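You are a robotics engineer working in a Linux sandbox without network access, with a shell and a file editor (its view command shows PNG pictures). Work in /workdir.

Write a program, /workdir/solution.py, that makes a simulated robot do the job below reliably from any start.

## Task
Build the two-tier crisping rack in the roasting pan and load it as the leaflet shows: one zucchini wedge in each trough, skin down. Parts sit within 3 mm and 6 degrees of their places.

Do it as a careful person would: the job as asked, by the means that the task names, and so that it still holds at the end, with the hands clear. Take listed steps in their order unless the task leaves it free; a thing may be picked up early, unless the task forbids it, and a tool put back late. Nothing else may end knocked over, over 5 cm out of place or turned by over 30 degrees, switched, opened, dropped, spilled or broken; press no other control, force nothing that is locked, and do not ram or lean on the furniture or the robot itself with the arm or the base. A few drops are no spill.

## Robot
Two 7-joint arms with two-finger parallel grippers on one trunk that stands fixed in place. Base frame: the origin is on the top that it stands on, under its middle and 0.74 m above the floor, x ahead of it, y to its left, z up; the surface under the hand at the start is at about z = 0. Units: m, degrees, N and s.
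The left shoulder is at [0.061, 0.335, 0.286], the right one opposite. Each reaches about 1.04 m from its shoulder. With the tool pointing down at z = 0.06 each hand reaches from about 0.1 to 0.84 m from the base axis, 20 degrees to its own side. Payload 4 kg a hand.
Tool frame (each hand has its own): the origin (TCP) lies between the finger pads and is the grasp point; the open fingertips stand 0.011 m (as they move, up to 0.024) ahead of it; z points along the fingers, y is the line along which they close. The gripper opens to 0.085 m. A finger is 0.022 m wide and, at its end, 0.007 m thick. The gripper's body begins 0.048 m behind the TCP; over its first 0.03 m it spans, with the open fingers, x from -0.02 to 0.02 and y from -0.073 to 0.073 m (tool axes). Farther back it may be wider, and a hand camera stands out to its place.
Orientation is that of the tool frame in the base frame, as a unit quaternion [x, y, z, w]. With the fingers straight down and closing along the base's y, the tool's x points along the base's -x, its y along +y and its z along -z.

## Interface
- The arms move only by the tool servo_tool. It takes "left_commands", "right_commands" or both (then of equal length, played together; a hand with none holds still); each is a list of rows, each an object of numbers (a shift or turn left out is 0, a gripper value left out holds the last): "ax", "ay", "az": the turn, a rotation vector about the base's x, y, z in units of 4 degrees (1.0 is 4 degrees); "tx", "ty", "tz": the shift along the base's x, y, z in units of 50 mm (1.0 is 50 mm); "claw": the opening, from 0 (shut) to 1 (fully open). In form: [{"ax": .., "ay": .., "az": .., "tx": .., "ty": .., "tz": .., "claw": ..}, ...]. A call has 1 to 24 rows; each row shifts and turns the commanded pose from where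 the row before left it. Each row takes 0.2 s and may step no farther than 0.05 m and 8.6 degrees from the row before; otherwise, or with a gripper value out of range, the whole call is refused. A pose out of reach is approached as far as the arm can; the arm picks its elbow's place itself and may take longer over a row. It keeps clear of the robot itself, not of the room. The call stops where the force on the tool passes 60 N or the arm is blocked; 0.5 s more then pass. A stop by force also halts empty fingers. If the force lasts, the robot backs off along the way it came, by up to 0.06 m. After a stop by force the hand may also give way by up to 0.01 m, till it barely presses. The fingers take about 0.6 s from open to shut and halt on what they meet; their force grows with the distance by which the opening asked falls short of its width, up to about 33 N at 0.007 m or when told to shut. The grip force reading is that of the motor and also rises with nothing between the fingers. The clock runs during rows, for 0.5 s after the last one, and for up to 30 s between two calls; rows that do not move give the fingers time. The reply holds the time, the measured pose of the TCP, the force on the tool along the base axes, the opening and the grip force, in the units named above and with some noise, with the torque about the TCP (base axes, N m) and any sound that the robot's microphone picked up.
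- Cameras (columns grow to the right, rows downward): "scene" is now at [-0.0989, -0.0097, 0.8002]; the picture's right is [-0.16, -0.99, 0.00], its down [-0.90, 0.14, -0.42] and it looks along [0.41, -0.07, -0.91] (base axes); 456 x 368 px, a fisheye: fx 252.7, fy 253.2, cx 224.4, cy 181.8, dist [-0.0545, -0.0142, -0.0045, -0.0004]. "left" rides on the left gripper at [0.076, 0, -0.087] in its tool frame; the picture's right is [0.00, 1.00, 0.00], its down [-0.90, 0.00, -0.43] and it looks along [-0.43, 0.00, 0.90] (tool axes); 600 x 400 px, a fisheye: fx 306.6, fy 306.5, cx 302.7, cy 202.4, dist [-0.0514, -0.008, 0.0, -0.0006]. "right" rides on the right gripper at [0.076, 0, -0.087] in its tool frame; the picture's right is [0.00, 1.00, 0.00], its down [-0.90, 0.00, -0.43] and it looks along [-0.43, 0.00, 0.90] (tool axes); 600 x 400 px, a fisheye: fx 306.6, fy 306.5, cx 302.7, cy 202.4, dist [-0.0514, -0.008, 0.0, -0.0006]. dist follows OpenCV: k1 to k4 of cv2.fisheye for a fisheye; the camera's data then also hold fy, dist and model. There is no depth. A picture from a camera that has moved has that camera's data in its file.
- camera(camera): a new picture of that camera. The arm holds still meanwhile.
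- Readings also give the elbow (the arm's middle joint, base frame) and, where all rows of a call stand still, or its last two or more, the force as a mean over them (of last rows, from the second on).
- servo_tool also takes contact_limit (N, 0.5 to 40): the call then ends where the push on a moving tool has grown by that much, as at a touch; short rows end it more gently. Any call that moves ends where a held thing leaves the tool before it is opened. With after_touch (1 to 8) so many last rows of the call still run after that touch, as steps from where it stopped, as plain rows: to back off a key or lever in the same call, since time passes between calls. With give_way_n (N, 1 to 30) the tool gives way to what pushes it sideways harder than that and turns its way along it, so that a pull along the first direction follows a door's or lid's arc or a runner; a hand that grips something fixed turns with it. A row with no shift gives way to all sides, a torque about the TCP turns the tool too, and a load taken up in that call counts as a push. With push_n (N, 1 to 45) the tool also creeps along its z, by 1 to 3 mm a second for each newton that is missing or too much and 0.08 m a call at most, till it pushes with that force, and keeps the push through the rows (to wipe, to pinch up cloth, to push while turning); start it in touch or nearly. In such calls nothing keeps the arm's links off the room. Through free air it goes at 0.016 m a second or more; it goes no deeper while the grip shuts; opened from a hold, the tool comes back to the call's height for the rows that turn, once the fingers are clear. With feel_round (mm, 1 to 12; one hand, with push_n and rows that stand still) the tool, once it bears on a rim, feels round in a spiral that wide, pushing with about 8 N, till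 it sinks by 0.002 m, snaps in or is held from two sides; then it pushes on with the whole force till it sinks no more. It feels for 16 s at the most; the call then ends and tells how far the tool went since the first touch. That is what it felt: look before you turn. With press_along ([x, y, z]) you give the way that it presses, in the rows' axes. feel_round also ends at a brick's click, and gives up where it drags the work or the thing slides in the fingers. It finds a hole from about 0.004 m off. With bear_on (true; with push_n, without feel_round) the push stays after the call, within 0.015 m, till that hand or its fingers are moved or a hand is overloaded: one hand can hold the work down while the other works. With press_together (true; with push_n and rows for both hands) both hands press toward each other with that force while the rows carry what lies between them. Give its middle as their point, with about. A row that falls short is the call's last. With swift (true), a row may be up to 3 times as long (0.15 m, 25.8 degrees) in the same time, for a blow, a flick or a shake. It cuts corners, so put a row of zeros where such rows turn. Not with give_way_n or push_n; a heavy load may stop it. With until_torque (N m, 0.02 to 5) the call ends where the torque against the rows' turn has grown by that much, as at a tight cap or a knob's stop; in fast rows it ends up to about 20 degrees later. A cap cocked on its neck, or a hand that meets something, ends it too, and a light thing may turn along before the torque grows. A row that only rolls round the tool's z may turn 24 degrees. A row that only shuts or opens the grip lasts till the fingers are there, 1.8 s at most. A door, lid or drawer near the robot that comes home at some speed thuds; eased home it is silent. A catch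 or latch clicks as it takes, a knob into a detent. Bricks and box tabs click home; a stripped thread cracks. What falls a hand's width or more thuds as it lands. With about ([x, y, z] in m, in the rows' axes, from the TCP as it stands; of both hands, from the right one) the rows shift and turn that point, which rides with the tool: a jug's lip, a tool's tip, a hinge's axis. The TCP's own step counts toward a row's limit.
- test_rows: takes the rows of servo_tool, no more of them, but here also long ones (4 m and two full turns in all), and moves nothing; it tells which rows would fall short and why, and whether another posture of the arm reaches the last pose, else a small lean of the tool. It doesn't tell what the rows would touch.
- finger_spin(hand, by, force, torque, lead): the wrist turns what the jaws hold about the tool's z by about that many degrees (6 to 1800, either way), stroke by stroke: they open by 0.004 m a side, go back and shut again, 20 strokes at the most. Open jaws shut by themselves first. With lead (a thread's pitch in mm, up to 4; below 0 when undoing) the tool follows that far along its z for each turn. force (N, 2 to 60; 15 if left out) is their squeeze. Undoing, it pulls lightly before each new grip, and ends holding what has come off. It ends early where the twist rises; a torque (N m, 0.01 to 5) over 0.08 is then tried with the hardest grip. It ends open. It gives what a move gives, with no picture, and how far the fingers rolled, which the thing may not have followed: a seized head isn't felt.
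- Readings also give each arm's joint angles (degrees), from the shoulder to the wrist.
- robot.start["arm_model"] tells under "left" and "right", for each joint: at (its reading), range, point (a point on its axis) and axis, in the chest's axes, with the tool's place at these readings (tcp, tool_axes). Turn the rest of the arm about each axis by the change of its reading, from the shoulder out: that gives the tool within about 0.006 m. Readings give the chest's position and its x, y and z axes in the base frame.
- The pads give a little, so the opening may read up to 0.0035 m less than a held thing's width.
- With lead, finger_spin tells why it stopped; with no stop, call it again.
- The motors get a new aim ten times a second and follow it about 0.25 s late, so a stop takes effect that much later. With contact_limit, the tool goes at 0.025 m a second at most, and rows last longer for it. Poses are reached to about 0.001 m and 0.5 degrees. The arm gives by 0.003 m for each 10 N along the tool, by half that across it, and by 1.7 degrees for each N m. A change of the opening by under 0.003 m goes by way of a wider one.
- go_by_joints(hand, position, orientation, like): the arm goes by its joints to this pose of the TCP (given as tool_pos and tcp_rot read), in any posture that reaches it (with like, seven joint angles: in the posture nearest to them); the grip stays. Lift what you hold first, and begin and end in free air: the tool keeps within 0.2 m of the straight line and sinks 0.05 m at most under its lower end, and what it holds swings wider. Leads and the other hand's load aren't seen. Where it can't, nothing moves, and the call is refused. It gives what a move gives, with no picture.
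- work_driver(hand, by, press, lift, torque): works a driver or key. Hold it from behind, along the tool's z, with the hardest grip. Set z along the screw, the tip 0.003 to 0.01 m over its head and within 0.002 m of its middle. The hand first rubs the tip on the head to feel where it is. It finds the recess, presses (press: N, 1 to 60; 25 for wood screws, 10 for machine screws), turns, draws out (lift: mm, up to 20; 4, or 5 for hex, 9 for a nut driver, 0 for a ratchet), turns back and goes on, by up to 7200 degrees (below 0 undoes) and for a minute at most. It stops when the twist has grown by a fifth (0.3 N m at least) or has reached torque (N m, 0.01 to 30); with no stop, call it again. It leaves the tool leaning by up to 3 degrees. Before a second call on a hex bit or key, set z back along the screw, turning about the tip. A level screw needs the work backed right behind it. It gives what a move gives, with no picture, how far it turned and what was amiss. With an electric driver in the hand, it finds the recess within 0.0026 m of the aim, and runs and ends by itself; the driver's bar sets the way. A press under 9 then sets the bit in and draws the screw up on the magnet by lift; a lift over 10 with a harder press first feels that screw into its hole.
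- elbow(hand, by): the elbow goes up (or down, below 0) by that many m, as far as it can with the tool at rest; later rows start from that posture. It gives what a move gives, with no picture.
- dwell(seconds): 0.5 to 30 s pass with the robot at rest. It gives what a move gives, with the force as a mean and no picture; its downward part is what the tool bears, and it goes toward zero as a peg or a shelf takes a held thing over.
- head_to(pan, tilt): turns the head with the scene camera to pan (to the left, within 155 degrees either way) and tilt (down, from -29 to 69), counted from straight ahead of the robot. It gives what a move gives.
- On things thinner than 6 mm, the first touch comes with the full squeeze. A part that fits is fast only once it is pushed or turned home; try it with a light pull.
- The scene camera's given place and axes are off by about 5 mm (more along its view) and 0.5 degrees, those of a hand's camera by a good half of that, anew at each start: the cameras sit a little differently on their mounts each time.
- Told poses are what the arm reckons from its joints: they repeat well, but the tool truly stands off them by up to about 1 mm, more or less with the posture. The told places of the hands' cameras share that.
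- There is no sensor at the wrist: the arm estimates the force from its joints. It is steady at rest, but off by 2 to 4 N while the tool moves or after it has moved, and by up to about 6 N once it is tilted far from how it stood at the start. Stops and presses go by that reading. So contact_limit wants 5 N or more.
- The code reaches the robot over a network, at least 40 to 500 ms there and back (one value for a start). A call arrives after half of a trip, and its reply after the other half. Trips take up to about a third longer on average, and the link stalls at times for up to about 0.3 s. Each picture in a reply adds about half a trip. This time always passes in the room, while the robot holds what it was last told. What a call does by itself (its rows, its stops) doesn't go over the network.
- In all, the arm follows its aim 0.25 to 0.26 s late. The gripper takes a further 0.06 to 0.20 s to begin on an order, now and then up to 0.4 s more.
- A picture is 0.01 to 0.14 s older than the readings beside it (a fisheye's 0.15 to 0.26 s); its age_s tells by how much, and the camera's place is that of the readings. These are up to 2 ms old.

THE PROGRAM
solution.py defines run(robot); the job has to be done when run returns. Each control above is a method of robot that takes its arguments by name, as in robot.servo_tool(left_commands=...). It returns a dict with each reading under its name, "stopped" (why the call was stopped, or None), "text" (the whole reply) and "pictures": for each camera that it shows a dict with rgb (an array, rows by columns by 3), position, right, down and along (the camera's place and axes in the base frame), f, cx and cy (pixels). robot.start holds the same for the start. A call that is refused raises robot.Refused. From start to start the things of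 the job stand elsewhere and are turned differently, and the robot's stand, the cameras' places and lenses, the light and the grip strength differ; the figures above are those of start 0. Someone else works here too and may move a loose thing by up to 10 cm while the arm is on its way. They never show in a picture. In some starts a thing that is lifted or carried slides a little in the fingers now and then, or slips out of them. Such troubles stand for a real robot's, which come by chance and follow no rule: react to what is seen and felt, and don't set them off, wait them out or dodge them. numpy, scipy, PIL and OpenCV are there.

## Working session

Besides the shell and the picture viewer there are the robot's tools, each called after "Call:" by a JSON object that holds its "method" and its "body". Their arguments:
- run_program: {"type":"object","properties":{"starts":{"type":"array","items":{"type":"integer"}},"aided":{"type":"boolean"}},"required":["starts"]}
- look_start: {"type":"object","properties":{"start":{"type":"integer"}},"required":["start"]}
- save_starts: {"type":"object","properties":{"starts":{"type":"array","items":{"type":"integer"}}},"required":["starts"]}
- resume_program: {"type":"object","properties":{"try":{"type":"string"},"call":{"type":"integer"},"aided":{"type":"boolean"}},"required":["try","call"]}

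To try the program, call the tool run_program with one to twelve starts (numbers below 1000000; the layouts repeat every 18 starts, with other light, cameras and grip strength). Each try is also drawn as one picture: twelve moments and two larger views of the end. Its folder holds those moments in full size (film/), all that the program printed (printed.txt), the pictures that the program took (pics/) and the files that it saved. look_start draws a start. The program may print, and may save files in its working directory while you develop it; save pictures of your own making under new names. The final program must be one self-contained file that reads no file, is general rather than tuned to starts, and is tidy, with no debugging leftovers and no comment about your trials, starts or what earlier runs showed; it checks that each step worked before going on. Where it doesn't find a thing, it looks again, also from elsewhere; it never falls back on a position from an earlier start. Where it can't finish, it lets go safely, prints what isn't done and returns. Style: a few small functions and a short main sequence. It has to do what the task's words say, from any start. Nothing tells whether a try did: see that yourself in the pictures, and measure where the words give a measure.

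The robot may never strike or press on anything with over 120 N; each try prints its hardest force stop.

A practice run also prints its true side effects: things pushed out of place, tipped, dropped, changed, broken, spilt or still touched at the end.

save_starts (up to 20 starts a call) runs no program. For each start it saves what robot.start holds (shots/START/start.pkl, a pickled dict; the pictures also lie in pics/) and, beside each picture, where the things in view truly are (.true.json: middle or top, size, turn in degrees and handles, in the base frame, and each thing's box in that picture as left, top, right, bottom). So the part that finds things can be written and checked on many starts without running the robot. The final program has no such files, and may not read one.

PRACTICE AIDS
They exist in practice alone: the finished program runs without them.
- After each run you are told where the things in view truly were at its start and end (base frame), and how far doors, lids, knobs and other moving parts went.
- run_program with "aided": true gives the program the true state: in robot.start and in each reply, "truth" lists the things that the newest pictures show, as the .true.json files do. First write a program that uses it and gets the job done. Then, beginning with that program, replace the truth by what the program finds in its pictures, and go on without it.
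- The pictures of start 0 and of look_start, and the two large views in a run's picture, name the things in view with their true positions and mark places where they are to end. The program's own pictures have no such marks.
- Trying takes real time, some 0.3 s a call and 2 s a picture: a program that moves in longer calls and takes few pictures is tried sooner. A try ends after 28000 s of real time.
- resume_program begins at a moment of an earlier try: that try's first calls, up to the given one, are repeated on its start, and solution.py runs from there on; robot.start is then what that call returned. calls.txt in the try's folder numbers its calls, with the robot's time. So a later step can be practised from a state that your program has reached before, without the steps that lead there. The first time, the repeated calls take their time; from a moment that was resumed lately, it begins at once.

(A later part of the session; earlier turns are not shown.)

```bash
cd /workdir && cat src/d_find.py src/e_scene.py src/f_arm.py
```

```text
# ---------------------------------------------------------------- finding things

MAT_COLOUR = np.array([115, 145, 165])


def calibrate(pictures, mount):
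    """A hand camera's true mount, from its own finger pads, and its colour gain, from the mat."""
    views = [View(picture, mount) for picture in pictures]
    colours, blue = (np.concatenate([getattr(v, k)[(v.clear > 0) & (v.grey > 50)] for v in views]) for k in ("colour", "blue"))
    gain = MAT_COLOUR / np.median(colours[blue > np.percentile(blue, 92) - 5], axis=0)
    view = View({**pictures[0], "rgb": np.max([picture["rgb"] for picture in pictures], axis=0)}, mount, gain)
    grey, view.grey = view.grey, np.minimum(view.grey, 90)
    pads, _ = fit([view], PADS, pose(p=HAND_CAMERA), [0.004] * 3 + [0.3] * 3, (20, 14, 10, 6, 4))
    view.grey = grey
    pads, share = fit([view], PADS, pads, [0.004] * 3 + [0.2] * 3, (3, 2, 2))
    return pose(p=HAND_CAMERA) @ inv(pads) @ mount, gain, share


def plane(area, z, cell):
    """A grid of points at one height over an area (lowest and highest x, y)."""
    xs, ys = (np.arange(low, high, cell) for low, high in np.transpose(area))
    return np.stack(np.broadcast_arrays(xs[:, None], ys[None], float(z)), -1)


def direction(x, y, sign):
    """An edge's direction as a complex number; without a sign, opposite directions count alike."""
    return (x + 1j * y) ** (1 if sign else 2)


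def edge_map(views, model, points, cell):
    """The edge directions that the views agree on at these points."""
    total, count = np.zeros(points.shape[:2], np.complex64), np.full(points.shape[:2], 0.5, np.float32)
    for view in views:
        uv, ray = view.project(points), view.camera[:3, 3] - points
        weight = np.clip(4 * ray[..., 2] / np.linalg.norm(ray, axis=2) - 2.2, 0, 1) * (sample(view.clear, uv) > 0.99)
        image = cv2.GaussianBlur(sample(getattr(view, model.channel), uv), (0, 0), model.blur / cell)
        slope = direction(*np.gradient(np.atleast_3d(image), axis=(0, 1)), model.sign).sum(2)
        total, count = total + weight * slope / (abs(slope) + direction(model.contrast, 0, model.sign).real), count + weight
    return (model.sign or 1) * total / count


def search(views, model, area, poses, count):
    """The best few matches for the model's outline from above, anywhere in the area, in one of these poses."""
    cell, maps, scores = 1.5 * model.blur, {}, []
    for T in poses:
        edges = model.edges(apply(inv(T), (0, 0, 10)))
        places, outward = apply(T, edges[:, :3]), unit(edges[:, 6:] @ T[:2, :3].T)
        z = round(np.median(places[:, 2]), 3)
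        points = plane(area, z, cell)
        if z not in maps:
            maps[z] = edge_map(views, model, points, cell)
        cells = np.int32(np.round(places[:, :2] / cell))
        middle = abs(cells).max()
        kernel = np.zeros((2 * middle + 1,) * 2, complex)
        np.add.at(kernel, tuple((cells + middle).T), direction(*outward.T, model.sign) / len(cells))
        scores.append(sum(cv2.filter2D(np.float32(part(maps[z])), -1, part(kernel).copy(), borderType=cv2.BORDER_CONSTANT)
                          for part in (np.real, np.imag)))
    best, which = np.max(scores, axis=0), np.argmax(scores, axis=0)
    found = []
    for _ in range(count):
        i, j = np.unravel_index(best.argmax(), best.shape)
        found.append((shift(*points[i, j, :2]) @ poses[which[i, j]], float(best[i, j])))
        cv2.circle(best, (int(j), int(i)), int(0.018 / cell), -1, -1)
    return found


class Thing:
    """A thing on the mat; with a base (another thing or an arm) it moves along with that."""

    def __init__(self, model, T, share=0.0):
        self.model, self.local, self.share, self.base, self.shoves = model, T, share, None, 0
        self.in_cloth = 0.0  # for a wedge, how much of its end along x is surrounded by cloth

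    @property
    def pose(self):
        return self.base.pose @ self.local if self.base else self.local

    def put(self, T, base):
        self.base, self.local = base, inv(base.pose) @ T if base else T

    @contextmanager
    def supposed(self, T):
        """Lets a loose thing be in another pose for a while."""
        actual, self.local = self.local, T
        yield
        self.local = actual

    def balls(self):
        return moved(self.pose, self.model.balls)

    def overlaps(self, others):
        return any(clearance(self.balls(), other.balls()) < -0.005 for other in others)


def refine(views, model, T, freedom, last):
    """Fits to all views, then closely to each of the last one or two; where that agrees poorly, also from poses round T."""
    def attempt(start):
        rough, _ = fit(views, model, start, freedom)
        poses, shares = zip(*(fit([view], model, rough, np.minimum(freedom, [0.0005] * 3 + [0.1] * 3), (2, 2))
                              for view in views[-last:]))
        return between(poses[0], poses[-1], 0.5), max(shares)

    best = attempt(T)
    if best[1] < 0.7:
        loose = np.diag(np.r_[freedom[:3], np.radians(freedom[3:])])[np.array(freedom) > [0.001] * 3 + [1] * 3]
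        other = max((attempt(T @ nudge(k * axis)) for axis in loose for k in (-2, 2, -4.5, 4.5)), key=lambda found: found[1])
        if other[1] > best[1] + 0.15:
            return other
    return best


def find_slide(views, T):
    """The pose of a held post, which may have slid down through the fingers."""
    fits = [fit(views, HELD_POST, shift(z=-drop) @ T, (0.0004, 0.0004, 0.001, 0.3, 0.3, 0.01), (3, 2))
            for drop in np.arange(0, 0.021, 0.002)]
    best = max(fits, key=lambda found: found[1])
    return best if best[1] > fits[0][1] + 0.12 else fits[0]


def chance(views, T, model=POST):
    """The share of edges that agree just beside this pose, as they do on any busy ground."""
    return np.mean([fit(views, model, shift(x, y) @ T, [1e-5] * 6, (2,))[1] for x, y in product((-0.005, 0.005), repeat=2)])


def socket_filled(views, T):
    """Whether the views speak for a post in this pose rather than for the empty socket, which shows more clearly."""
    post, socket = (fit(views, model, T, [0.0005] * 3 + [0.3] * 3, (3, 2))[1] - chance(views, T, model) for model in (POST, SOCKET))
    return post > socket - 0.25


def nearest(views, T, count=7):
    return sorted(views, key=lambda view: apart(view.camera, T))[:count]


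def merit(views, part):
    """How well the outline, the colour and the surroundings speak for a found part."""
    near = nearest(views, part.pose)
    green = coverage(near[:5], part.balls()[:9, :3], "green", WEDGE_GREEN).mean()
    if part.model is POST:
        mat = coverage(near[:5], ring(part.pose[:3, 3] * [1, 1, 0], 0.03, 16)[:, :3], "blue", MAT_BLUE).mean()
        return part.share - chance(near, part.pose) + 0.1 * mat - 0.2 * green
    if part.model is WEDGE:
        return part.share * (green > 0.4) - 0.15 * (tilt_of(part.pose) > 35)
    return part.share


def in_cloth(views, T):
    """How much cloth shows round the end along x of a wedge in this pose."""
    points = [(x, s * 0.022, 0.005) for x in (0.025, 0.035, 0.045) for s in SIGNS] + [(0.056, y, 0.005) for y in (-0.01, 0, 0.01)]
    return coverage(nearest(views, T, 5), apply(T, points), "red", CLOTH_RED).mean()


def find(views, model, area, poses, count, marker=None):
    """Likely things of one model; a marker is a part of it that is easier to search for."""
    found = []
    for T, _ in search(views, marker or model, area, poses, count):
        near = nearest(views, T)
        if marker is HANDLE:
            T, _ = fit(near, HANDLE, T, (0.003, 0.003, 0.004, 0.05, 0.05, 3), (5, 3, 2))
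        for reaches in ((9, 6, 4), (5, 3, 2, 2)):
            T, share = fit(near, model, T, model.freedom, reaches)
        found.append(Thing(model, T, share))
    return found


def resting(heights, step, span=180, tipped=np.eye(4)):
    return [upright(Z * z, yaw) @ tipped for z in heights for yaw in range(-span // 2, span // 2, step)]


def find_parts(views, model, area):
    """Likely trays, posts or wedges, in every way that they can lie."""
    if model is TRAY:
        return [tray for z in (0.008, 0.035, 0.066) for tray in find(views, TRAY, area, resting([z], 5), 6, HANDLE)]
    if model is POST:
        return (find(views, POST, area, [shift(z=0.037)], 14, CAP) + find(views, POST, area, [shift(z=0.049)], 10, CAP) +
                find(views, POST, area, resting((0.0095, 0.022, 0.042), 8, tipped=pose(rot(Y, 90))), 20, SHINE))
    views = [view.without_cloth() for view in views]
    on_side = pose(rot(X, 90 + WEDGE_HALF_ANGLE)) @ shift(z=-WEDGE_RADIUS)
    return (find(views, WEDGE, area, resting((0.002, 0.016, 0.076), 10), 22) +
            find(views, WEDGE, area, resting((0.002, 0.016, 0.076), 10, 360, shift(y=-0.0145) @ on_side), 16))


def patches(views, area, channel, least):
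    """Grid points where most views from above show this much of a colour, each with its distance from the patch's edge."""
    points = plane(area, 0.005, 0.004)
    votes = np.zeros(points.shape[:2])
    for view in views:
        uv = view.project(points)
        usable = (sample(view.clear, uv) > 0.99) & (unit(view.camera[:3, 3] - points)[..., 2] > 0.75)
        votes += usable * np.where(sample(getattr(view, channel), uv) > least, 1, -2)
    mask = np.pad(cv2.morphologyEx(np.uint8(votes > 0), cv2.MORPH_OPEN, np.ones((6, 6), np.uint8)), 1)
    points[..., 2] = 0.004 * cv2.distanceTransform(mask, cv2.DIST_L2, 3)[1:-1, 1:-1]
    return points[::2, ::2][points[::2, ::2, 2] > 0]


def find_cloth(views, area):
    """Heaps of cloth and other reddish clutter, taken to rise from their edges."""
    x, y, inside = patches(views, area, "red", CLOTH_RED).T
    balls = np.c_[x, y, np.minimum(1.1 * inside - 0.008, 0.105), np.full(len(x), 0.005)]
    return Thing(CLOTH._replace(balls=balls), np.eye(4))


def find_mat(picture):
    """The y of the mat's right and left edge, from the head camera's picture of the strip round the robot."""
    view = View(picture, camera_pose(picture))
    points = plane([(-0.06, -1.2), (0.06, 1.2)], 0, 0.004)
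    uv = view.project(points)
    blue = sample(cv2.GaussianBlur(view.blue, (0, 0), 1), uv)
    seen = (sample(view.clear, uv) > 0.99) & (sample(view.colour, uv)[..., 2] > 40)
    mat = cv2.morphologyEx(np.uint8(seen & (blue > np.percentile(blue[seen], 80) - 7)), cv2.MORPH_OPEN, np.ones((7, 7)))
    ys = points[0, mat.any(0), 1]
    return ys.min(), ys.max()


# ---------------------------------------------------------------- the arms

TRAVEL_HEIGHT = 0.23
ROW_KEYS = ("tx", "ty", "tz", "ax", "ay", "az")


class Trouble(Exception):
    """A step did not go as planned."""


def steps(start, end, length=0.03, angle=6):
    """Poses on the straight way from start to end."""
    count = 1 + int(max(np.linalg.norm((end - start)[:3, 3]) / length, angle_between(start, end) / angle))
    return [between(start, end, (k + 1) / count) for k in range(count)]


class Arm:
    def __init__(self, robot, hand):
        self.robot, self.hand = robot, hand
        self.read(robot.start)
        self.taken = None  # the part in the fingers, a pose to put it back in and the tool's pose for that
        self.mount, self.gain = inv(self.pose) @ camera_pose(robot.start["pictures"][hand]), None

    def read(self, reply):
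        self.pose = pose(Rotation.from_quat(reply[self.hand + "_tcp_rot"]).as_matrix(), reply[self.hand + "_tool_pos"])
        self.opening, self.stopped = min(reply[self.hand + "_grip_width"], FULL_OPENING), reply.get("stopped")

    def servo(self, rows, **options):
        try:
            self.read(self.robot.servo_tool(**{self.hand + "_commands": rows}, **options))
        except self.robot.Refused as refusal:
            raise Trouble(f"a move was refused: {refusal}")

    def follow(self, path, **options):
        """Moves through these poses till it is stopped; what comes off an empty hand is no reason to stop."""
        while path:
            now, path = path[:24], path[24:]
            self.servo([dict(zip(ROW_KEYS, np.r_[(b - a)[:3, 3] / 0.05, rotation_between(a, b) / 4].tolist()))
                        for a, b in zip([self.pose] + now, now)], **options)
            if self.stopped and (self.taken or "left the tool" not in self.stopped):
                return
            if self.stopped:
                passed = np.argmin([np.linalg.norm((T - self.pose)[:3, 3]) for T in now])
                path = steps(self.pose, now[passed]) + now[passed + 1:] + path

    def check_at(self, T, tolerance):
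        if self.stopped or np.linalg.norm((self.pose - T)[:3, 3]) > tolerance:
            raise Trouble(f"the {self.hand} hand did not get there: {self.stopped or 'it fell short'}")

    def slide(self, T, length=0.03):
        """Moves the tool along a straight line."""
        self.follow(steps(self.pose, T, length))
        self.check_at(T, 0.006)

    def withdraw(self, T):
        """Moves slowly away from what the tool touches."""
        self.follow(steps(self.pose, T, 0.012))

    def home_in(self, T):
        """Takes up what a level move to T has left over."""
        for _ in range(3):
            if not self.stopped and (apart(self.pose, T) > 0.0003 or angle_between(self.pose, T) > 0.2):
                self.follow([at_height(T, self.pose[2, 3])])

    def sweep(self, T):
        """Moves the tool in an arc that keeps the arm's posture, without dipping."""
        a, b = solve_arm(self.hand, self.pose), solve_arm(self.hand, T)
        shares = np.linspace(0, 1, 2 + int(max(abs(b - a).max() / 3, apart(self.pose, T) / 0.025)))[1:]
        path = [at_height(arm_at(self.hand, a + (b - a) * k)[0], between(self.pose, T, k)[2, 3]) for k in shares[:-1]] + [T]
        self.follow([step for p, q in zip([self.pose] + path, path) for step in steps(p, q, 0.04, 8)])
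        self.check_at(T, 0.01)

    def go(self, T):
        """Moves by the joints to a pose in free air and takes the elbow-up posture there."""
        q, s = solve_arm(self.hand, T).tolist(), SIDE[self.hand]
        try:
            self.read(self.robot.go_by_joints(hand=self.hand, position=T[:3, 3].tolist(),
                                              orientation=Rotation.from_matrix(T[:3, :3]).as_quat().tolist(),
                                              like=[-s * q[0], q[1], 0, q[2], s * q[3], q[4], s * q[5]]))
        except self.robot.Refused:
            self.sweep(T)
        self.check_at(T, 0.01)

    def rise(self, z=TRAVEL_HEIGHT):
        """Lifts the tool to this height, at first straight up."""
        if self.pose[2, 3] < z - 0.01:
            clear = shift(z=min(0.05, z - self.pose[2, 3])) @ self.pose
            top = overhead(self.hand, self.pose, z)
            self.follow(steps(self.pose, clear, 0.012) + steps(clear, top))
            self.check_at(top, 0.02)

    def lower(self, T, beyond):
        """Moves down to T and a little beyond, gently at the end, unless it touches; returns how far above T it ended."""
        near = between(T, self.pose, 0.007 / max(self.pose[2, 3] - T[2, 3], 0.007))
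        for end, length in ((near, 0.005), (shift(z=-beyond) @ T, 0.0015)):
            self.follow(steps(self.pose, end, length), contact_limit=6)
            if self.stopped:
                break
        return self.pose[2, 3] - T[2, 3]

    def grip(self, opening):
        self.servo([{"claw": opening / FULL_OPENING}, {}])

    def snap(self):
        self.read(self.robot.dwell(seconds=0.5))
        return self.robot.camera(camera=self.hand)["pictures"][self.hand], self.pose, self.opening

    def view(self, picture, tool, opening):
        view = View(picture, tool @ self.mount, self.gain)
        view.hide(moved(tool, np.r_[finger_balls(opening), hand_balls(opening)]))
        view.clear[int(0.91 * len(view.clear)):] = 0
        return view

    def look(self):
        return self.view(*self.snap())

    def tour(self, poses):
        """Views from all these poses; the first tour also calibrates the camera."""
        shots = []
        self.rise()
        self.grip(FULL_OPENING)
        for T in (T for T in poses if joint_margin(solve_arm(self.hand, T)) > 0):
            self.go(T)
            shots.append(self.snap())
        if self.gain is None:
            self.mount, self.gain, _ = calibrate([picture for picture, _, _ in shots], self.mount)
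        return [self.view(*shot) for shot in shots]
```

```bash
cd /workdir && cat src/g_plan.py src/h_cell.py
```

```text
# ---------------------------------------------------------------- choosing hand, part and grip

Grip = namedtuple("Grip", "width opening squeeze release hover")
Move = namedtuple("Move", "cost arm part turned grasp seat placed")
Shove = namedtuple("Shove", "cost arm part grip grasp way")
Draw = namedtuple("Draw", "cost arm part grasp helper pin")

GRIPS = {"tray": Grip(0.012, 0.022, 0, 0.018, 0.05),
         "post": Grip(0.019, 0.028, 0, 0.027, 0.07),
         "wedge": Grip(0.031, 0.036, 0.0262, 0.033, 0.055)}
NO_MOVE = Move(np.inf, *[None] * 6)
PIN_OPENING = 0.042
PULL = (shift(-0.012, 0, 0.013), shift(-0.055, 0, 0.027), shift(-0.09, 0, 0.06))
TOUCHES_CLOTH, STUCK_IN_CLOTH = 0.3, 0.48


def fixed_grip(opening):
    return Grip(opening, opening, opening, opening, 0.055)


def cheapest(options):
    return min(options, key=lambda option: option[0])


def symmetries(model):
    """The turns that leave a part as it is."""
    if model is POST:
        return [pose(rot(X, flip) @ rot(Z, yaw)) for flip in (0, 180) for yaw in range(0, 360, 30)]
    return [pose(rot(Z, yaw)) for yaw in (0, 180)]


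def tips_at(point, width, lean, deeper):
    """The tool pose whose fingertips reach this much deeper than the point."""
    return pointing_down(point, 0, lean) @ shift(z=deeper - fingertip(width))


def down_to(depth, lean):
    """How deep leaning fingertips go for their lower corners to reach this depth."""
    return (depth - 0.01 * abs(np.sin(np.radians(lean)))) / np.cos(np.radians(lean))


def grasps(model):
    """Tool poses in the part's frame, each with a cost for being less than ideal."""
    width = GRIPS[model.name].width
    if model is TRAY:
        return [(tips_at((0, 0, 0.036), width, lean, 0.012), (lean / 25) ** 2) for lean in (0, -10, 10, -20, 20)]
    if model is WEDGE:
        return [(tips_at((x, 0, 0), width, lean, down_to(0, lean)), (x / 0.04) ** 2 + (x / 0.035) ** 4 + (lean / 14) ** 2)
                for x in np.arange(-0.04, 0.041, 0.01) for lean in range(-35, 36, 7)]
    return ([(tips_at((0, 0, 0.003), width, lean, 0.015), (lean / 45) ** 2) for lean in (0, -15, 15, -30, 30)] +
            [(tips_at((0, 0, 0), width, s * (90 - lean), down_to(0.0075, lean)), 1.5) for s in SIGNS for lean in (45, 32, 0)])


def astride(z, opening):
    """Tool poses that bring the fingertips to this height on either side of a wedge's middle."""
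    return [S @ tips_at((0, 0, z), opening, lean, down_to(0, lean)) for S in symmetries(WEDGE) for lean in range(-30, 31, 10)]


def levelled(T):
    """The pose rolled about its x axis till its y axis is level."""
    across = unit(np.cross(Z, T[:3, 0]))
    return pose(np.c_[T[:3, 0], across, np.cross(T[:3, 0], across)], T[:3, 3])


def squared(cell, part):
    """A part's pose as it rests: not sunk into the ground, and a post upright or with its y axis level."""
    T = shift(z=max(0, -0.001 - cell.height(part.balls()))) @ part.pose
    if part.model is POST:
        return upright(T[:3, 3], 0) if tilt_of(T) < 30 else levelled(T @ pose(rot(Y, -90))) @ pose(rot(Y, 90))
    return T


def footprint(wedge):
    return upright(wedge.pose[:3, 3] * [1, 1, 0], yaw_of(wedge.pose))


def level_way(start, x, y, z, yaw):
    """The way in a part's own frame for a shift and turn that are counted as if it lay level."""
    level = upright(start[:3, 3], yaw_of(start))
    return inv(start) @ level @ upright((x, y, z), yaw) @ inv(level) @ start


def effort(cell, arm, tool, opening, obstacles, slack=0.0):
    """A cost for bringing the tool down to this pose, infinite where it can't be done."""
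    if tool[2, 2] > -0.45:
        return np.inf
    q = solve_arm(arm.hand, tool)
    margin = min(joint_margin(q), joint_margin(solve_arm(arm.hand, shift(z=0.06) @ tool))) + 700 * slack
    if margin < 0:
        return np.inf
    fingers, hand = moved(tool, finger_balls(opening)), moved(tool, hand_balls(opening))
    links = arm_at(arm.hand, q)[1]
    body = np.r_[hand, links]
    finger_gap = clearance(fingers, obstacles, 0.1) + slack
    body_gap = slack + min(clearance(body, obstacles, 0.1), clearance(hand, np.r_[arm_base(arm.hand), links[:7]]),
                           lowest(hand) - 0.02, (body[:, 1] - body[:, 3]).min() - cell.right_edge - 0.01)
    if finger_gap < -0.001 or body_gap < 0.001 or cell.height(fingers) + slack < -0.003:
        return np.inf
    return (3 * np.exp(-finger_gap / 0.002) + 3 * np.exp(-body_gap / 0.008) + 2 * np.exp(-margin / 5) +
            0.3 * (q[5] / 160) ** 2 + 0.3 * (tilt_of(tool) / 45) ** 2)


def best_pick(cell, arm, part, grasp, obstacles, like):
    """The cost and the part's turned pose for the easiest way to take it with this grasp."""
    options = [(np.inf, None)]
    for T in (squared(cell, part) @ S for S in symmetries(part.model)):
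        tool = T @ grasp
        change = 0 if like is None else angle_between(like, tool)
        if change < 35:
            failures = sum(apart(tool, failed) < 0.012 and angle_between(tool, failed) < 25 for failed in cell.failed_picks)
            cost = effort(cell, arm, tool, GRIPS[part.model.name].opening, obstacles, 0 if like is None else 0.001)
            options.append((cost + 2 * failures + change / 30, T))
    return cheapest(options)


def best_place(cell, arm, seats, grasp, obstacles, slack=0.0):
    """The cost, the seat and the part's turn for the easiest way to set it down with this grasp."""
    model = seats[0].model
    return cheapest((effort(cell, arm, seat.tool(S @ grasp), GRIPS[model.name].release, obstacles, slack) + 0.01 * k, seat, S)
                    for k, seat in enumerate(seats) for S in symmetries(model))


def plan(cell, arms, parts, seats, like=None):
    """The easiest move of one of these parts to one of these seats; with like, the tool is turned about like that."""
    best = NO_MOVE
    for arm in arms:
        round_seats = cell.obstacles(arm, parts if len(parts) == 1 else [])
        round_parts = [cell.obstacles(arm, [part]) for part in parts]
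        for grasp, penalty in sorted(grasps(seats[0].model), key=lambda option: option[1]):
            if penalty < best.cost:
                place_cost, seat, placed = best_place(cell, arm, seats, grasp, round_seats)
                for part, obstacles in zip(parts, round_parts):
                    if penalty + place_cost < best.cost:
                        pick_cost, turned = best_pick(cell, arm, part, grasp, obstacles, like)
                        if penalty + place_cost + pick_cost < best.cost:
                            best = Move(penalty + place_cost + pick_cost, arm, part, turned, grasp, seat, placed)
    return best


def plan_detour(cell, part, seats):
    """A move to a bare spot of the mat; with seats, to one from which the part can then be brought there."""
    for spot in cell.bare_spots(part):
        move = plan(cell, cell.arms, [part], [spot])
        if move.arm and (not seats or plan(cell, cell.arms, [Thing(part.model, spot.pose)], seats).cost < 6):
            return move
    return NO_MOVE


def plan_shove(cell, part, grip, tools, way, soft=()):
    """The easiest way to slide a part where it lies; the tool poses and the way are in the part's frame."""
    start = squared(cell, part)
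    return cheapest(Shove(sum(effort(cell, arm, T @ tool, grip.opening, obstacles) for T in (start, start @ way)) / 4,
                          arm, part, grip, tool, way)
                    for arm in cell.arms for obstacles in [cell.obstacles(arm, [part, *soft])] for tool in tools)


def plan_freeing(cell, part, seats):
    """The best small sideways shove of a hemmed-in wedge, with the cost of then taking it included."""
    start, options = squared(cell, part), [NO_MOVE]
    others = cell.others([part])
    least = min(clearance(moved(start, WEDGE.balls), others), 0.002) - 0.0005
    for y, yaw in product((-0.03, -0.019, -0.012, -0.006, 0.006, 0.012, 0.019, 0.03), (0, -12, 12)):
        way = level_way(start, 0, y, 0, yaw)
        if all(clearance(moved(T, WEDGE.balls), others) > least for T in steps(start, start @ way, 0.005)):
            shove = plan_shove(cell, part, fixed_grip(0.016), astride(0.014, 0.016), way)
            with part.supposed(levelled(start @ way)):
                then = plan(cell, cell.arms, [part], seats[:1])
            options.append(shove._replace(cost=1 + part.shoves + shove.cost + 20 * abs(y) + abs(yaw) / 25 + then.cost))
    return cheapest(options)


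def pulls(cell, part, places, leans):
    """Tool poses for pinching a stuck wedge near its free end, in the frame of its footprint."""
    options = []
    for x, lean, S in product(places, leans, symmetries(WEDGE)):
        under = apply(part.pose, x * X)
        z = under[2] - min(0.005, cell.height(np.array([(*under, 0)])))
        options.append(tips_at((x, 0, z), 0.031, lean, down_to(0, lean)) @ S)
    return options


def plan_drawing(cell, part):
    """The easiest way for one hand to pull a stuck wedge out while the other, astride it, holds the cloth down."""
    def feasible(arm, tools, opening, ways=()):
        obstacles = cell.obstacles(arm, [part, cell.cloth])
        return [(cost, T, body_balls(arm.hand, start @ T, opening))
                for T in tools for cost in [effort(cell, arm, start @ T, opening, obstacles)] if cost < np.inf and
                all(clearance(body_balls(arm.hand, start @ way @ T, opening), obstacles, 0.1) > 0.004 for way in ways)]

    start, options = footprint(part), [NO_MOVE]
    grips = pulls(cell, part, (-0.033, -0.028, -0.023), range(-20, -61, -8))
    pins = [tips_at((0.03, 0, 0.004), PIN_OPENING, lean, 0) @ S for lean in (0, 8, 16, 24) for S in symmetries(WEDGE)]
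    for arm, helper in permutations(cell.arms):
        pulling = feasible(arm, grips, GRIPS["wedge"].opening, PULL)
        pinning = feasible(helper, pins, PIN_OPENING) if pulling else []
        for (pull_cost, grasp, puller), (pin_cost, pin, pinner) in product(pulling, pinning):
            gap = clearance(pinner, puller, 0.03)
            if gap > 0.008:
                options.append(Draw(pull_cost + pin_cost + 0.01 / gap + (tilt_of(pin) / 20) ** 2, arm, part, grasp, helper, pin))
    return cheapest(options)


def plan_towing(cell, part):
    """The best short tow of a stuck wedge, cloth and all, to where it can be drawn out even if it springs back a little."""
    def drawing_cost(x, y, yaw):
        with part.supposed(footprint(part) @ upright((x, y, PLATTER_RIM - 0.002), yaw)):
            free = clearance(part.balls(), cell.others([part, cell.cloth, cell.platter])) > 0.005
            return plan_drawing(cell, part).cost if free else np.inf

    start, best = squared(cell, part), NO_MOVE
    tools = [inv(start) @ footprint(part) @ tool for tool in pulls(cell, part, (-0.025, -0.018), (-10, 0, 10))]
    for x, y, yaw in product(np.arange(0, 0.13, 0.015), (0, -0.015, 0.015, -0.03, 0.03), range(-45, 46, 15)):
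        way = level_way(start, -x, y, max(PLATTER_RIM + 0.007 - start[2, 3], 0), yaw)
        cost = 100 * np.hypot(x, y) + abs(yaw) / 25
        for back in (0.008, 0):
            cost += drawing_cost(back - x, y, yaw) / 2 if cost < best.cost else np.inf
        if cost < best.cost:
            tow = plan_shove(cell, part, GRIPS["wedge"], tools, way, [cell.cloth])
            best = cheapest([best, tow._replace(cost=tow.cost + cost)])
    return best


def plan_clearing(cell, seats):
    """A move that takes the topmost stray part out of the pan, straight to its seat if it is the one needed."""
    strays = sorted(filter(cell.over_pan, cell.loose()), key=lambda part: -part.pose[2, 3])
    for part in strays:
        move = plan(cell, cell.arms, [part], seats) if strays == [part] and part.model is seats[0].model else NO_MOVE
        move = move if move.arm else plan_detour(cell, part, None)
        if move.arm:
            return move
    return NO_MOVE


def plan_taking(cell, parts, seats):
    """A move of one of these parts to a seat, else a shove or a detour that prepares one."""
    step = plan(cell, cell.arms, parts, seats)
    if seats[0].model is WEDGE and step.cost > 4.5:
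        step = cheapest([step] + [plan_freeing(cell, part, seats) for part in parts])
    return step if step.cost < np.inf else cheapest([step] + [plan_detour(cell, part, seats) for part in parts])


def next_steps(cell, seats):
    """Steps toward filling these seats, in order of preference.

    Strays in the pan go first. A wedge in cloth goes last, but one that is stuck is freed before the posts are in the way."""
    model = seats[0].model
    parts = [part for part in cell.loose() if part.model is model]
    yield plan_clearing(cell, seats)
    if model is POST and len(seats) == len(SOCKETS):
        yield from (way(cell, part) for part in cell.loose() if part.in_cloth > STUCK_IN_CLOTH for way in (plan_drawing, plan_towing))
    yield plan_taking(cell, [part for part in parts if part.in_cloth < TOUCHES_CLOTH], seats)
    for part in parts:
        if part.in_cloth >= TOUCHES_CLOTH:
            yield plan_drawing(cell, part)
            yield plan_towing(cell, part) if part.in_cloth > STUCK_IN_CLOTH else plan_taking(cell, [part], seats)


def plan_next(cell, seats):
    for step in next_steps(cell, seats):
        if step.cost < np.inf:
            return step
    raise Trouble(f"no {seats[0].model.name} can be taken")


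def plan_correction(cell, seat, tries):
    """A shove that brings a seated tray or wedge nearer to its place; from behind, each try goes a little farther."""
    way = inv(seat.error())
    x, y, z = way[:3, 3]
    if seat.model is TRAY and abs(z) < 0.003:
        tools = [S @ grasps(TRAY)[0][0] for S in symmetries(TRAY)]
        return plan_shove(cell, seat.part, GRIPS["tray"], tools, upright((x, y, 0), yaw_of(way)))
    if seat.model is WEDGE and abs(x) > 0.0018:
        behind = [upright((-np.sign(x) * (WEDGE_LENGTH / 2 + 0.017), 0, 0.016), yaw) @ pose(rot(X, roll)) @ tips_at((0, 0, 0), 0, 0, 0)
                  for yaw in (0, 180) for roll in (0, -12, 12, -24, 24)]
        return plan_shove(cell, seat.part, fixed_grip(0), behind, shift(x + np.sign(x) * (0.0037 + 0.0012 * tries)))
    if seat.model is WEDGE:
        return plan_shove(cell, seat.part, fixed_grip(0.023), [way @ tool for tool in astride(0.009, 0.023)], np.eye(4))
    return NO_MOVE


# ---------------------------------------------------------------- what is known of the mat

KEY_POINTS = {"tray": np.c_[SOCKETS, np.zeros(4)], "post": np.zeros((1, 3)), "wedge": np.outer(WEDGE_RADIUS / 2, Z)}
LEAST_SHARE = {"tray": 0.33, "post": 0.2, "wedge": 0.4, "roasting pan": 0.3, "platter": 0.3}


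class Seat:
    """The place of one part, given in the frame of the part in another seat; the part comes in rolled by roll."""

    def __init__(self, model, name, base=None, offset=np.eye(4), roll=0):
        self.model, self.name, self.base, self.offset, self.roll = model, name, base, offset, roll
        self.part = None

    @property
    def pose(self):
        return self.base.part.pose @ self.offset if self.base else self.offset

    @property
    def ideal(self):
        """The place in the pan if all parts under it sit exactly."""
        return self.base.ideal @ self.offset if self.base else self.part.pose

    def tool(self, grasp):
        """The tool's pose for setting down a part held with this grasp; fingertips stay just above a trough's flanks."""
        T = self.pose @ pose(rot(X, self.roll)) @ grasp
        if self.model is WEDGE and self.base:
            return shift(z=max(0, self.pose[2, 3] + TROUGH_DEPTH - lowest(moved(T, finger_balls(0.031))))) @ T
        return T

    def above(self, T, height):
        """A pose moved back along the way in."""
        return shift(*rot(self.pose[:3, 0], self.roll) @ Z * height) @ T

    def error(self, part=None):
        """A part's pose in the frame of its ideal place, which is turned the same way round."""
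        return min((S @ inv(self.ideal) @ (part or self.part).pose for S in symmetries(self.model)), key=lambda T: -T.trace())

    def misfit(self, part=None):
        """How far a part is off, as a share of the 3 mm and 6 degrees allowed."""
        off, points = self.error(part), KEY_POINTS[self.model.name]
        x, y, z = abs(apply(off, points) - points).T
        return max(*np.hypot(x, y) / 0.003, *z / 0.006, (tilt_of(off) if self.model is POST else angle_between(np.eye(4), off)) / 6)

    def take(self, part, T):
        part.put(T, self.base and self.base.part)
        self.part = part


def rack_stages(pan):
    """The seats in the order of the leaflet; wedges beside a tray's handle come in leaning away from it."""
    lower = Seat(TRAY, "lower tray", pan, shift(z=PAN_FLOOR))
    upper = Seat(TRAY, "upper tray", lower, shift(z=TRAY_HEIGHT + POST_BODY))
    posts = [Seat(POST, "post", lower, shift(x, y, TRAY_HEIGHT + POST_BODY / 2)) for x, y in SOCKETS]
    below, above = ([Seat(WEDGE, f"wedge on the {tray.name}", tray, shift(0, y, TROUGH_FLOOR), -5 * np.sign(y) * (abs(y) < 0.05))
                     for y in TROUGHS] for tray in (lower, upper))
    return [[lower], below, posts, [upper], above]


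class Cell:
    def __init__(self, robot):
        self.arms = [Arm(robot, hand) for hand in SIDE]
        robot.head_to(pan=0, tilt=68)
        self.right_edge, self.left_edge = find_mat(robot.camera(camera="scene")["pictures"]["scene"])
        root = Seat(PAN, "roasting pan")
        self.pan = root.part = Thing(PAN, np.eye(4))
        self.stages = rack_stages(root)
        self.seats = sum(self.stages, [])
        self.things, self.platter, self.cloth, self.bare = [], None, None, None
        self.failed_picks, self.doubts, self.tours = [], [], 0
        self.inspector, self.gauge, self.cloth_dragged = None, None, np.zeros(2)

    def parking(self, arm):
        return pointing_down((0.27, np.clip(0.06 + 0.66 * SIDE[arm.hand], self.right_edge + 0.17, self.left_edge), 0.33), 0)

    def park(self, but=None):
        for arm in sorted(self.arms, key=lambda arm: -SIDE[arm.hand] * arm.pose[1, 3]):
            if arm is not but and not np.allclose(arm.pose, self.parking(arm), atol=0.02):
                arm.rise()
                arm.go(self.parking(arm))

    def others(self, but):
        return np.vstack([thing.balls() for thing in self.things if thing not in but])

    def obstacles(self, arm, but):
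        other, = [other for other in self.arms if other is not arm]
        parked = body_balls(other.hand, self.parking(other)) + (0, 0, 0, 0.012)
        return np.vstack([MAST, arm_base(other.hand), parked, self.others(but)])

    def loose(self):
        return [thing for thing in self.things if thing.model.name in GRIPS and not thing.base]

    def over_pan(self, part):
        return (abs(apply(inv(self.pan.pose), part.balls()[:, :3])[:, :2]) < (0.068, 0.137)).all(1).any()

    def height(self, balls):
        """How far these balls are above the mat or the platter's floor."""
        on_platter = (abs(apply(inv(self.platter.pose), balls[:, :3])[:, :2]) < (0.124, 0.112)).all(1)
        return (balls[:, 2] - balls[:, 3] - PLATTER_FLOOR * on_platter).min()

    def next_seats(self):
        """The empty seats of the first stage that isn't complete."""
        return next(filter(None, ([seat for seat in stage if not seat.part] for stage in self.stages)), [])

    def top_seats(self):
        """The topmost tray's seat and the filled seats on it."""
        trays = [seat for seat in self.seats if seat.model is TRAY and seat.part][-1:]
        return trays + [seat for seat in self.seats if seat.part and seat.base in trays]

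    def vacate(self, seat):
        for above in self.seats:
            if above.base is seat and above.part:
                self.vacate(above)
        seat.part.put(seat.part.pose, None)
        seat.part = None

    def bare_spots(self, part):
        """Some seats on the bare mat with room for this part, nearest first."""
        roomy = self.bare[self.bare[:, 2] > 0.025, :2]
        others = self.others([part])
        ways = resting([0], 30) if part.model is not POST else [shift(z=0.037)] + resting([POST_RADIUS], 30, 180, pose(rot(Y, 90)))
        spots = (shift(*xy) @ way for xy in sorted(roomy[::13], key=lambda xy: np.hypot(*(xy - part.pose[:2, 3]))) for way in ways)
        return islice((Seat(part.model, "spare spot", None, T) for T in spots for balls in [moved(T, part.model.balls)]
                       if cdist(balls[:, :2], roomy).min(1).max() < 0.008 and clearance(balls, others) > 0.025), 60)

    def update(self, thing, views, freedom=None, last=1):
        """Fits a thing to these views, with its load and what is held masked; tells whether they show it."""
        model, held = thing.model, thing.base in self.arms
        covers = [other for other in self.things if other is not thing and other.base and
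                  (other.base in self.arms or thing in (other.base, other.base.base))]
        views = [(view.without_cloth() if model is WEDGE else view).without(covers) for view in views]
        if model is POST and held:
            T, thing.share = find_slide(views, thing.pose)
        else:
            guesses = [thing.pose] + [levelled(thing.pose)] * (model is WEDGE and not thing.base and bool(abs(thing.pose[2, 1]) > 0.1))
            T, share = max((refine(views, HELD_WEDGE if model is WEDGE and held else model, guess, freedom or model.freedom,
                                   2 if model is PAN else last) for guess in guesses), key=lambda found: found[1])
            thing.share = share - (chance(views[-1:], T) if model is POST else 0)
        if thing.share > LEAST_SHARE[model.name]:
            thing.put(T, thing.base)
        return thing.share > LEAST_SHARE[model.name]

    def tour(self):
        """Views of the whole mat from both hand cameras, from other places than the last time."""
        views, ys = [], np.linspace(self.right_edge + 0.2, self.left_edge - 0.2, 8 + self.tours % 3)
        self.tours += 1
        for arm in self.arms:
            self.park(but=arm)
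            s = SIDE[arm.hand]
            own = sorted(ys[s * ys > -0.05], key=lambda y: -s * y)
            spots = [(0.26, y, 0.25) for y in own] + [(0.43, y - s * 0.07, 0.25) for y in own[::-1]]
            views += arm.tour([pointing_down(spot, -90 * s) for spot in spots])
        return views

    def find_pan(self, views, area):
        if not (self.things and self.update(self.pan, nearest(views, self.pan.pose)[::-1])):
            pan, = find(views, PAN, area, resting([0], 3), 1)
            if pan.share < LEAST_SHARE[PAN.name]:
                raise Trouble("the roasting pan was not found")
            self.pan.put(min((pan.pose @ S for S in symmetries(PAN)), key=partial(angle_between, self.pan.pose)), None)

    def identify(self, views):
        """Finds the pan and all loose things anew; seated parts stay with the pan."""
        area = [(0.03, self.right_edge + 0.02), (0.6, self.left_edge - 0.02)]
        self.find_pan(views, area)
        self.platter, = find(views, PLATTER, area, resting([0], 3), 1)
        leaflet, = find(views, LEAFLET, area, resting([0], 3, 90), 1)
        self.things = [self.pan, self.platter, leaflet] + [seat.part for seat in self.seats if seat.part]
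        for model in (TRAY, WEDGE, POST):
            missing = sum(seat.model is model and not seat.part for seat in self.seats)
            found = find_parts(views, model, area) if missing else []
            for part in found:
                part.share = merit(views, part) - 0.1 * sum(apart(part.pose, T) < 0.015 for T in self.doubts)
            for part in sorted(found, key=lambda part: -part.share):
                x, y, _ = apply(inv(leaflet.pose), part.pose[:3, 3])
                printed = x > -0.005 and abs(y) < 0.23
                if missing and not printed and part.share > LEAST_SHARE[model.name] and not part.overlaps(self.things):
                    self.things.append(part)
                    missing -= 1
        self.cloth, self.bare = find_cloth(views, area), patches(views, area, "blue", MAT_BLUE)
        self.things.append(self.cloth)
        for part in self.loose():
            if part.model is WEDGE:
                part.local = max((part.pose @ S for S in symmetries(WEDGE)), key=partial(in_cloth, views))
                part.in_cloth = in_cloth(views, part.pose)

    def survey(self):
        """Looks over the whole mat; a part that lies close to an empty seat counts as seated."""
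        self.identify(self.tour())
        for seat, part in product(self.seats, self.loose()):
            if seat.base.part and not seat.part and part.model is seat.model and seat.misfit(part) < 3.5:
                seat.take(part, seat.pose if seat.model is POST else part.pose)
```

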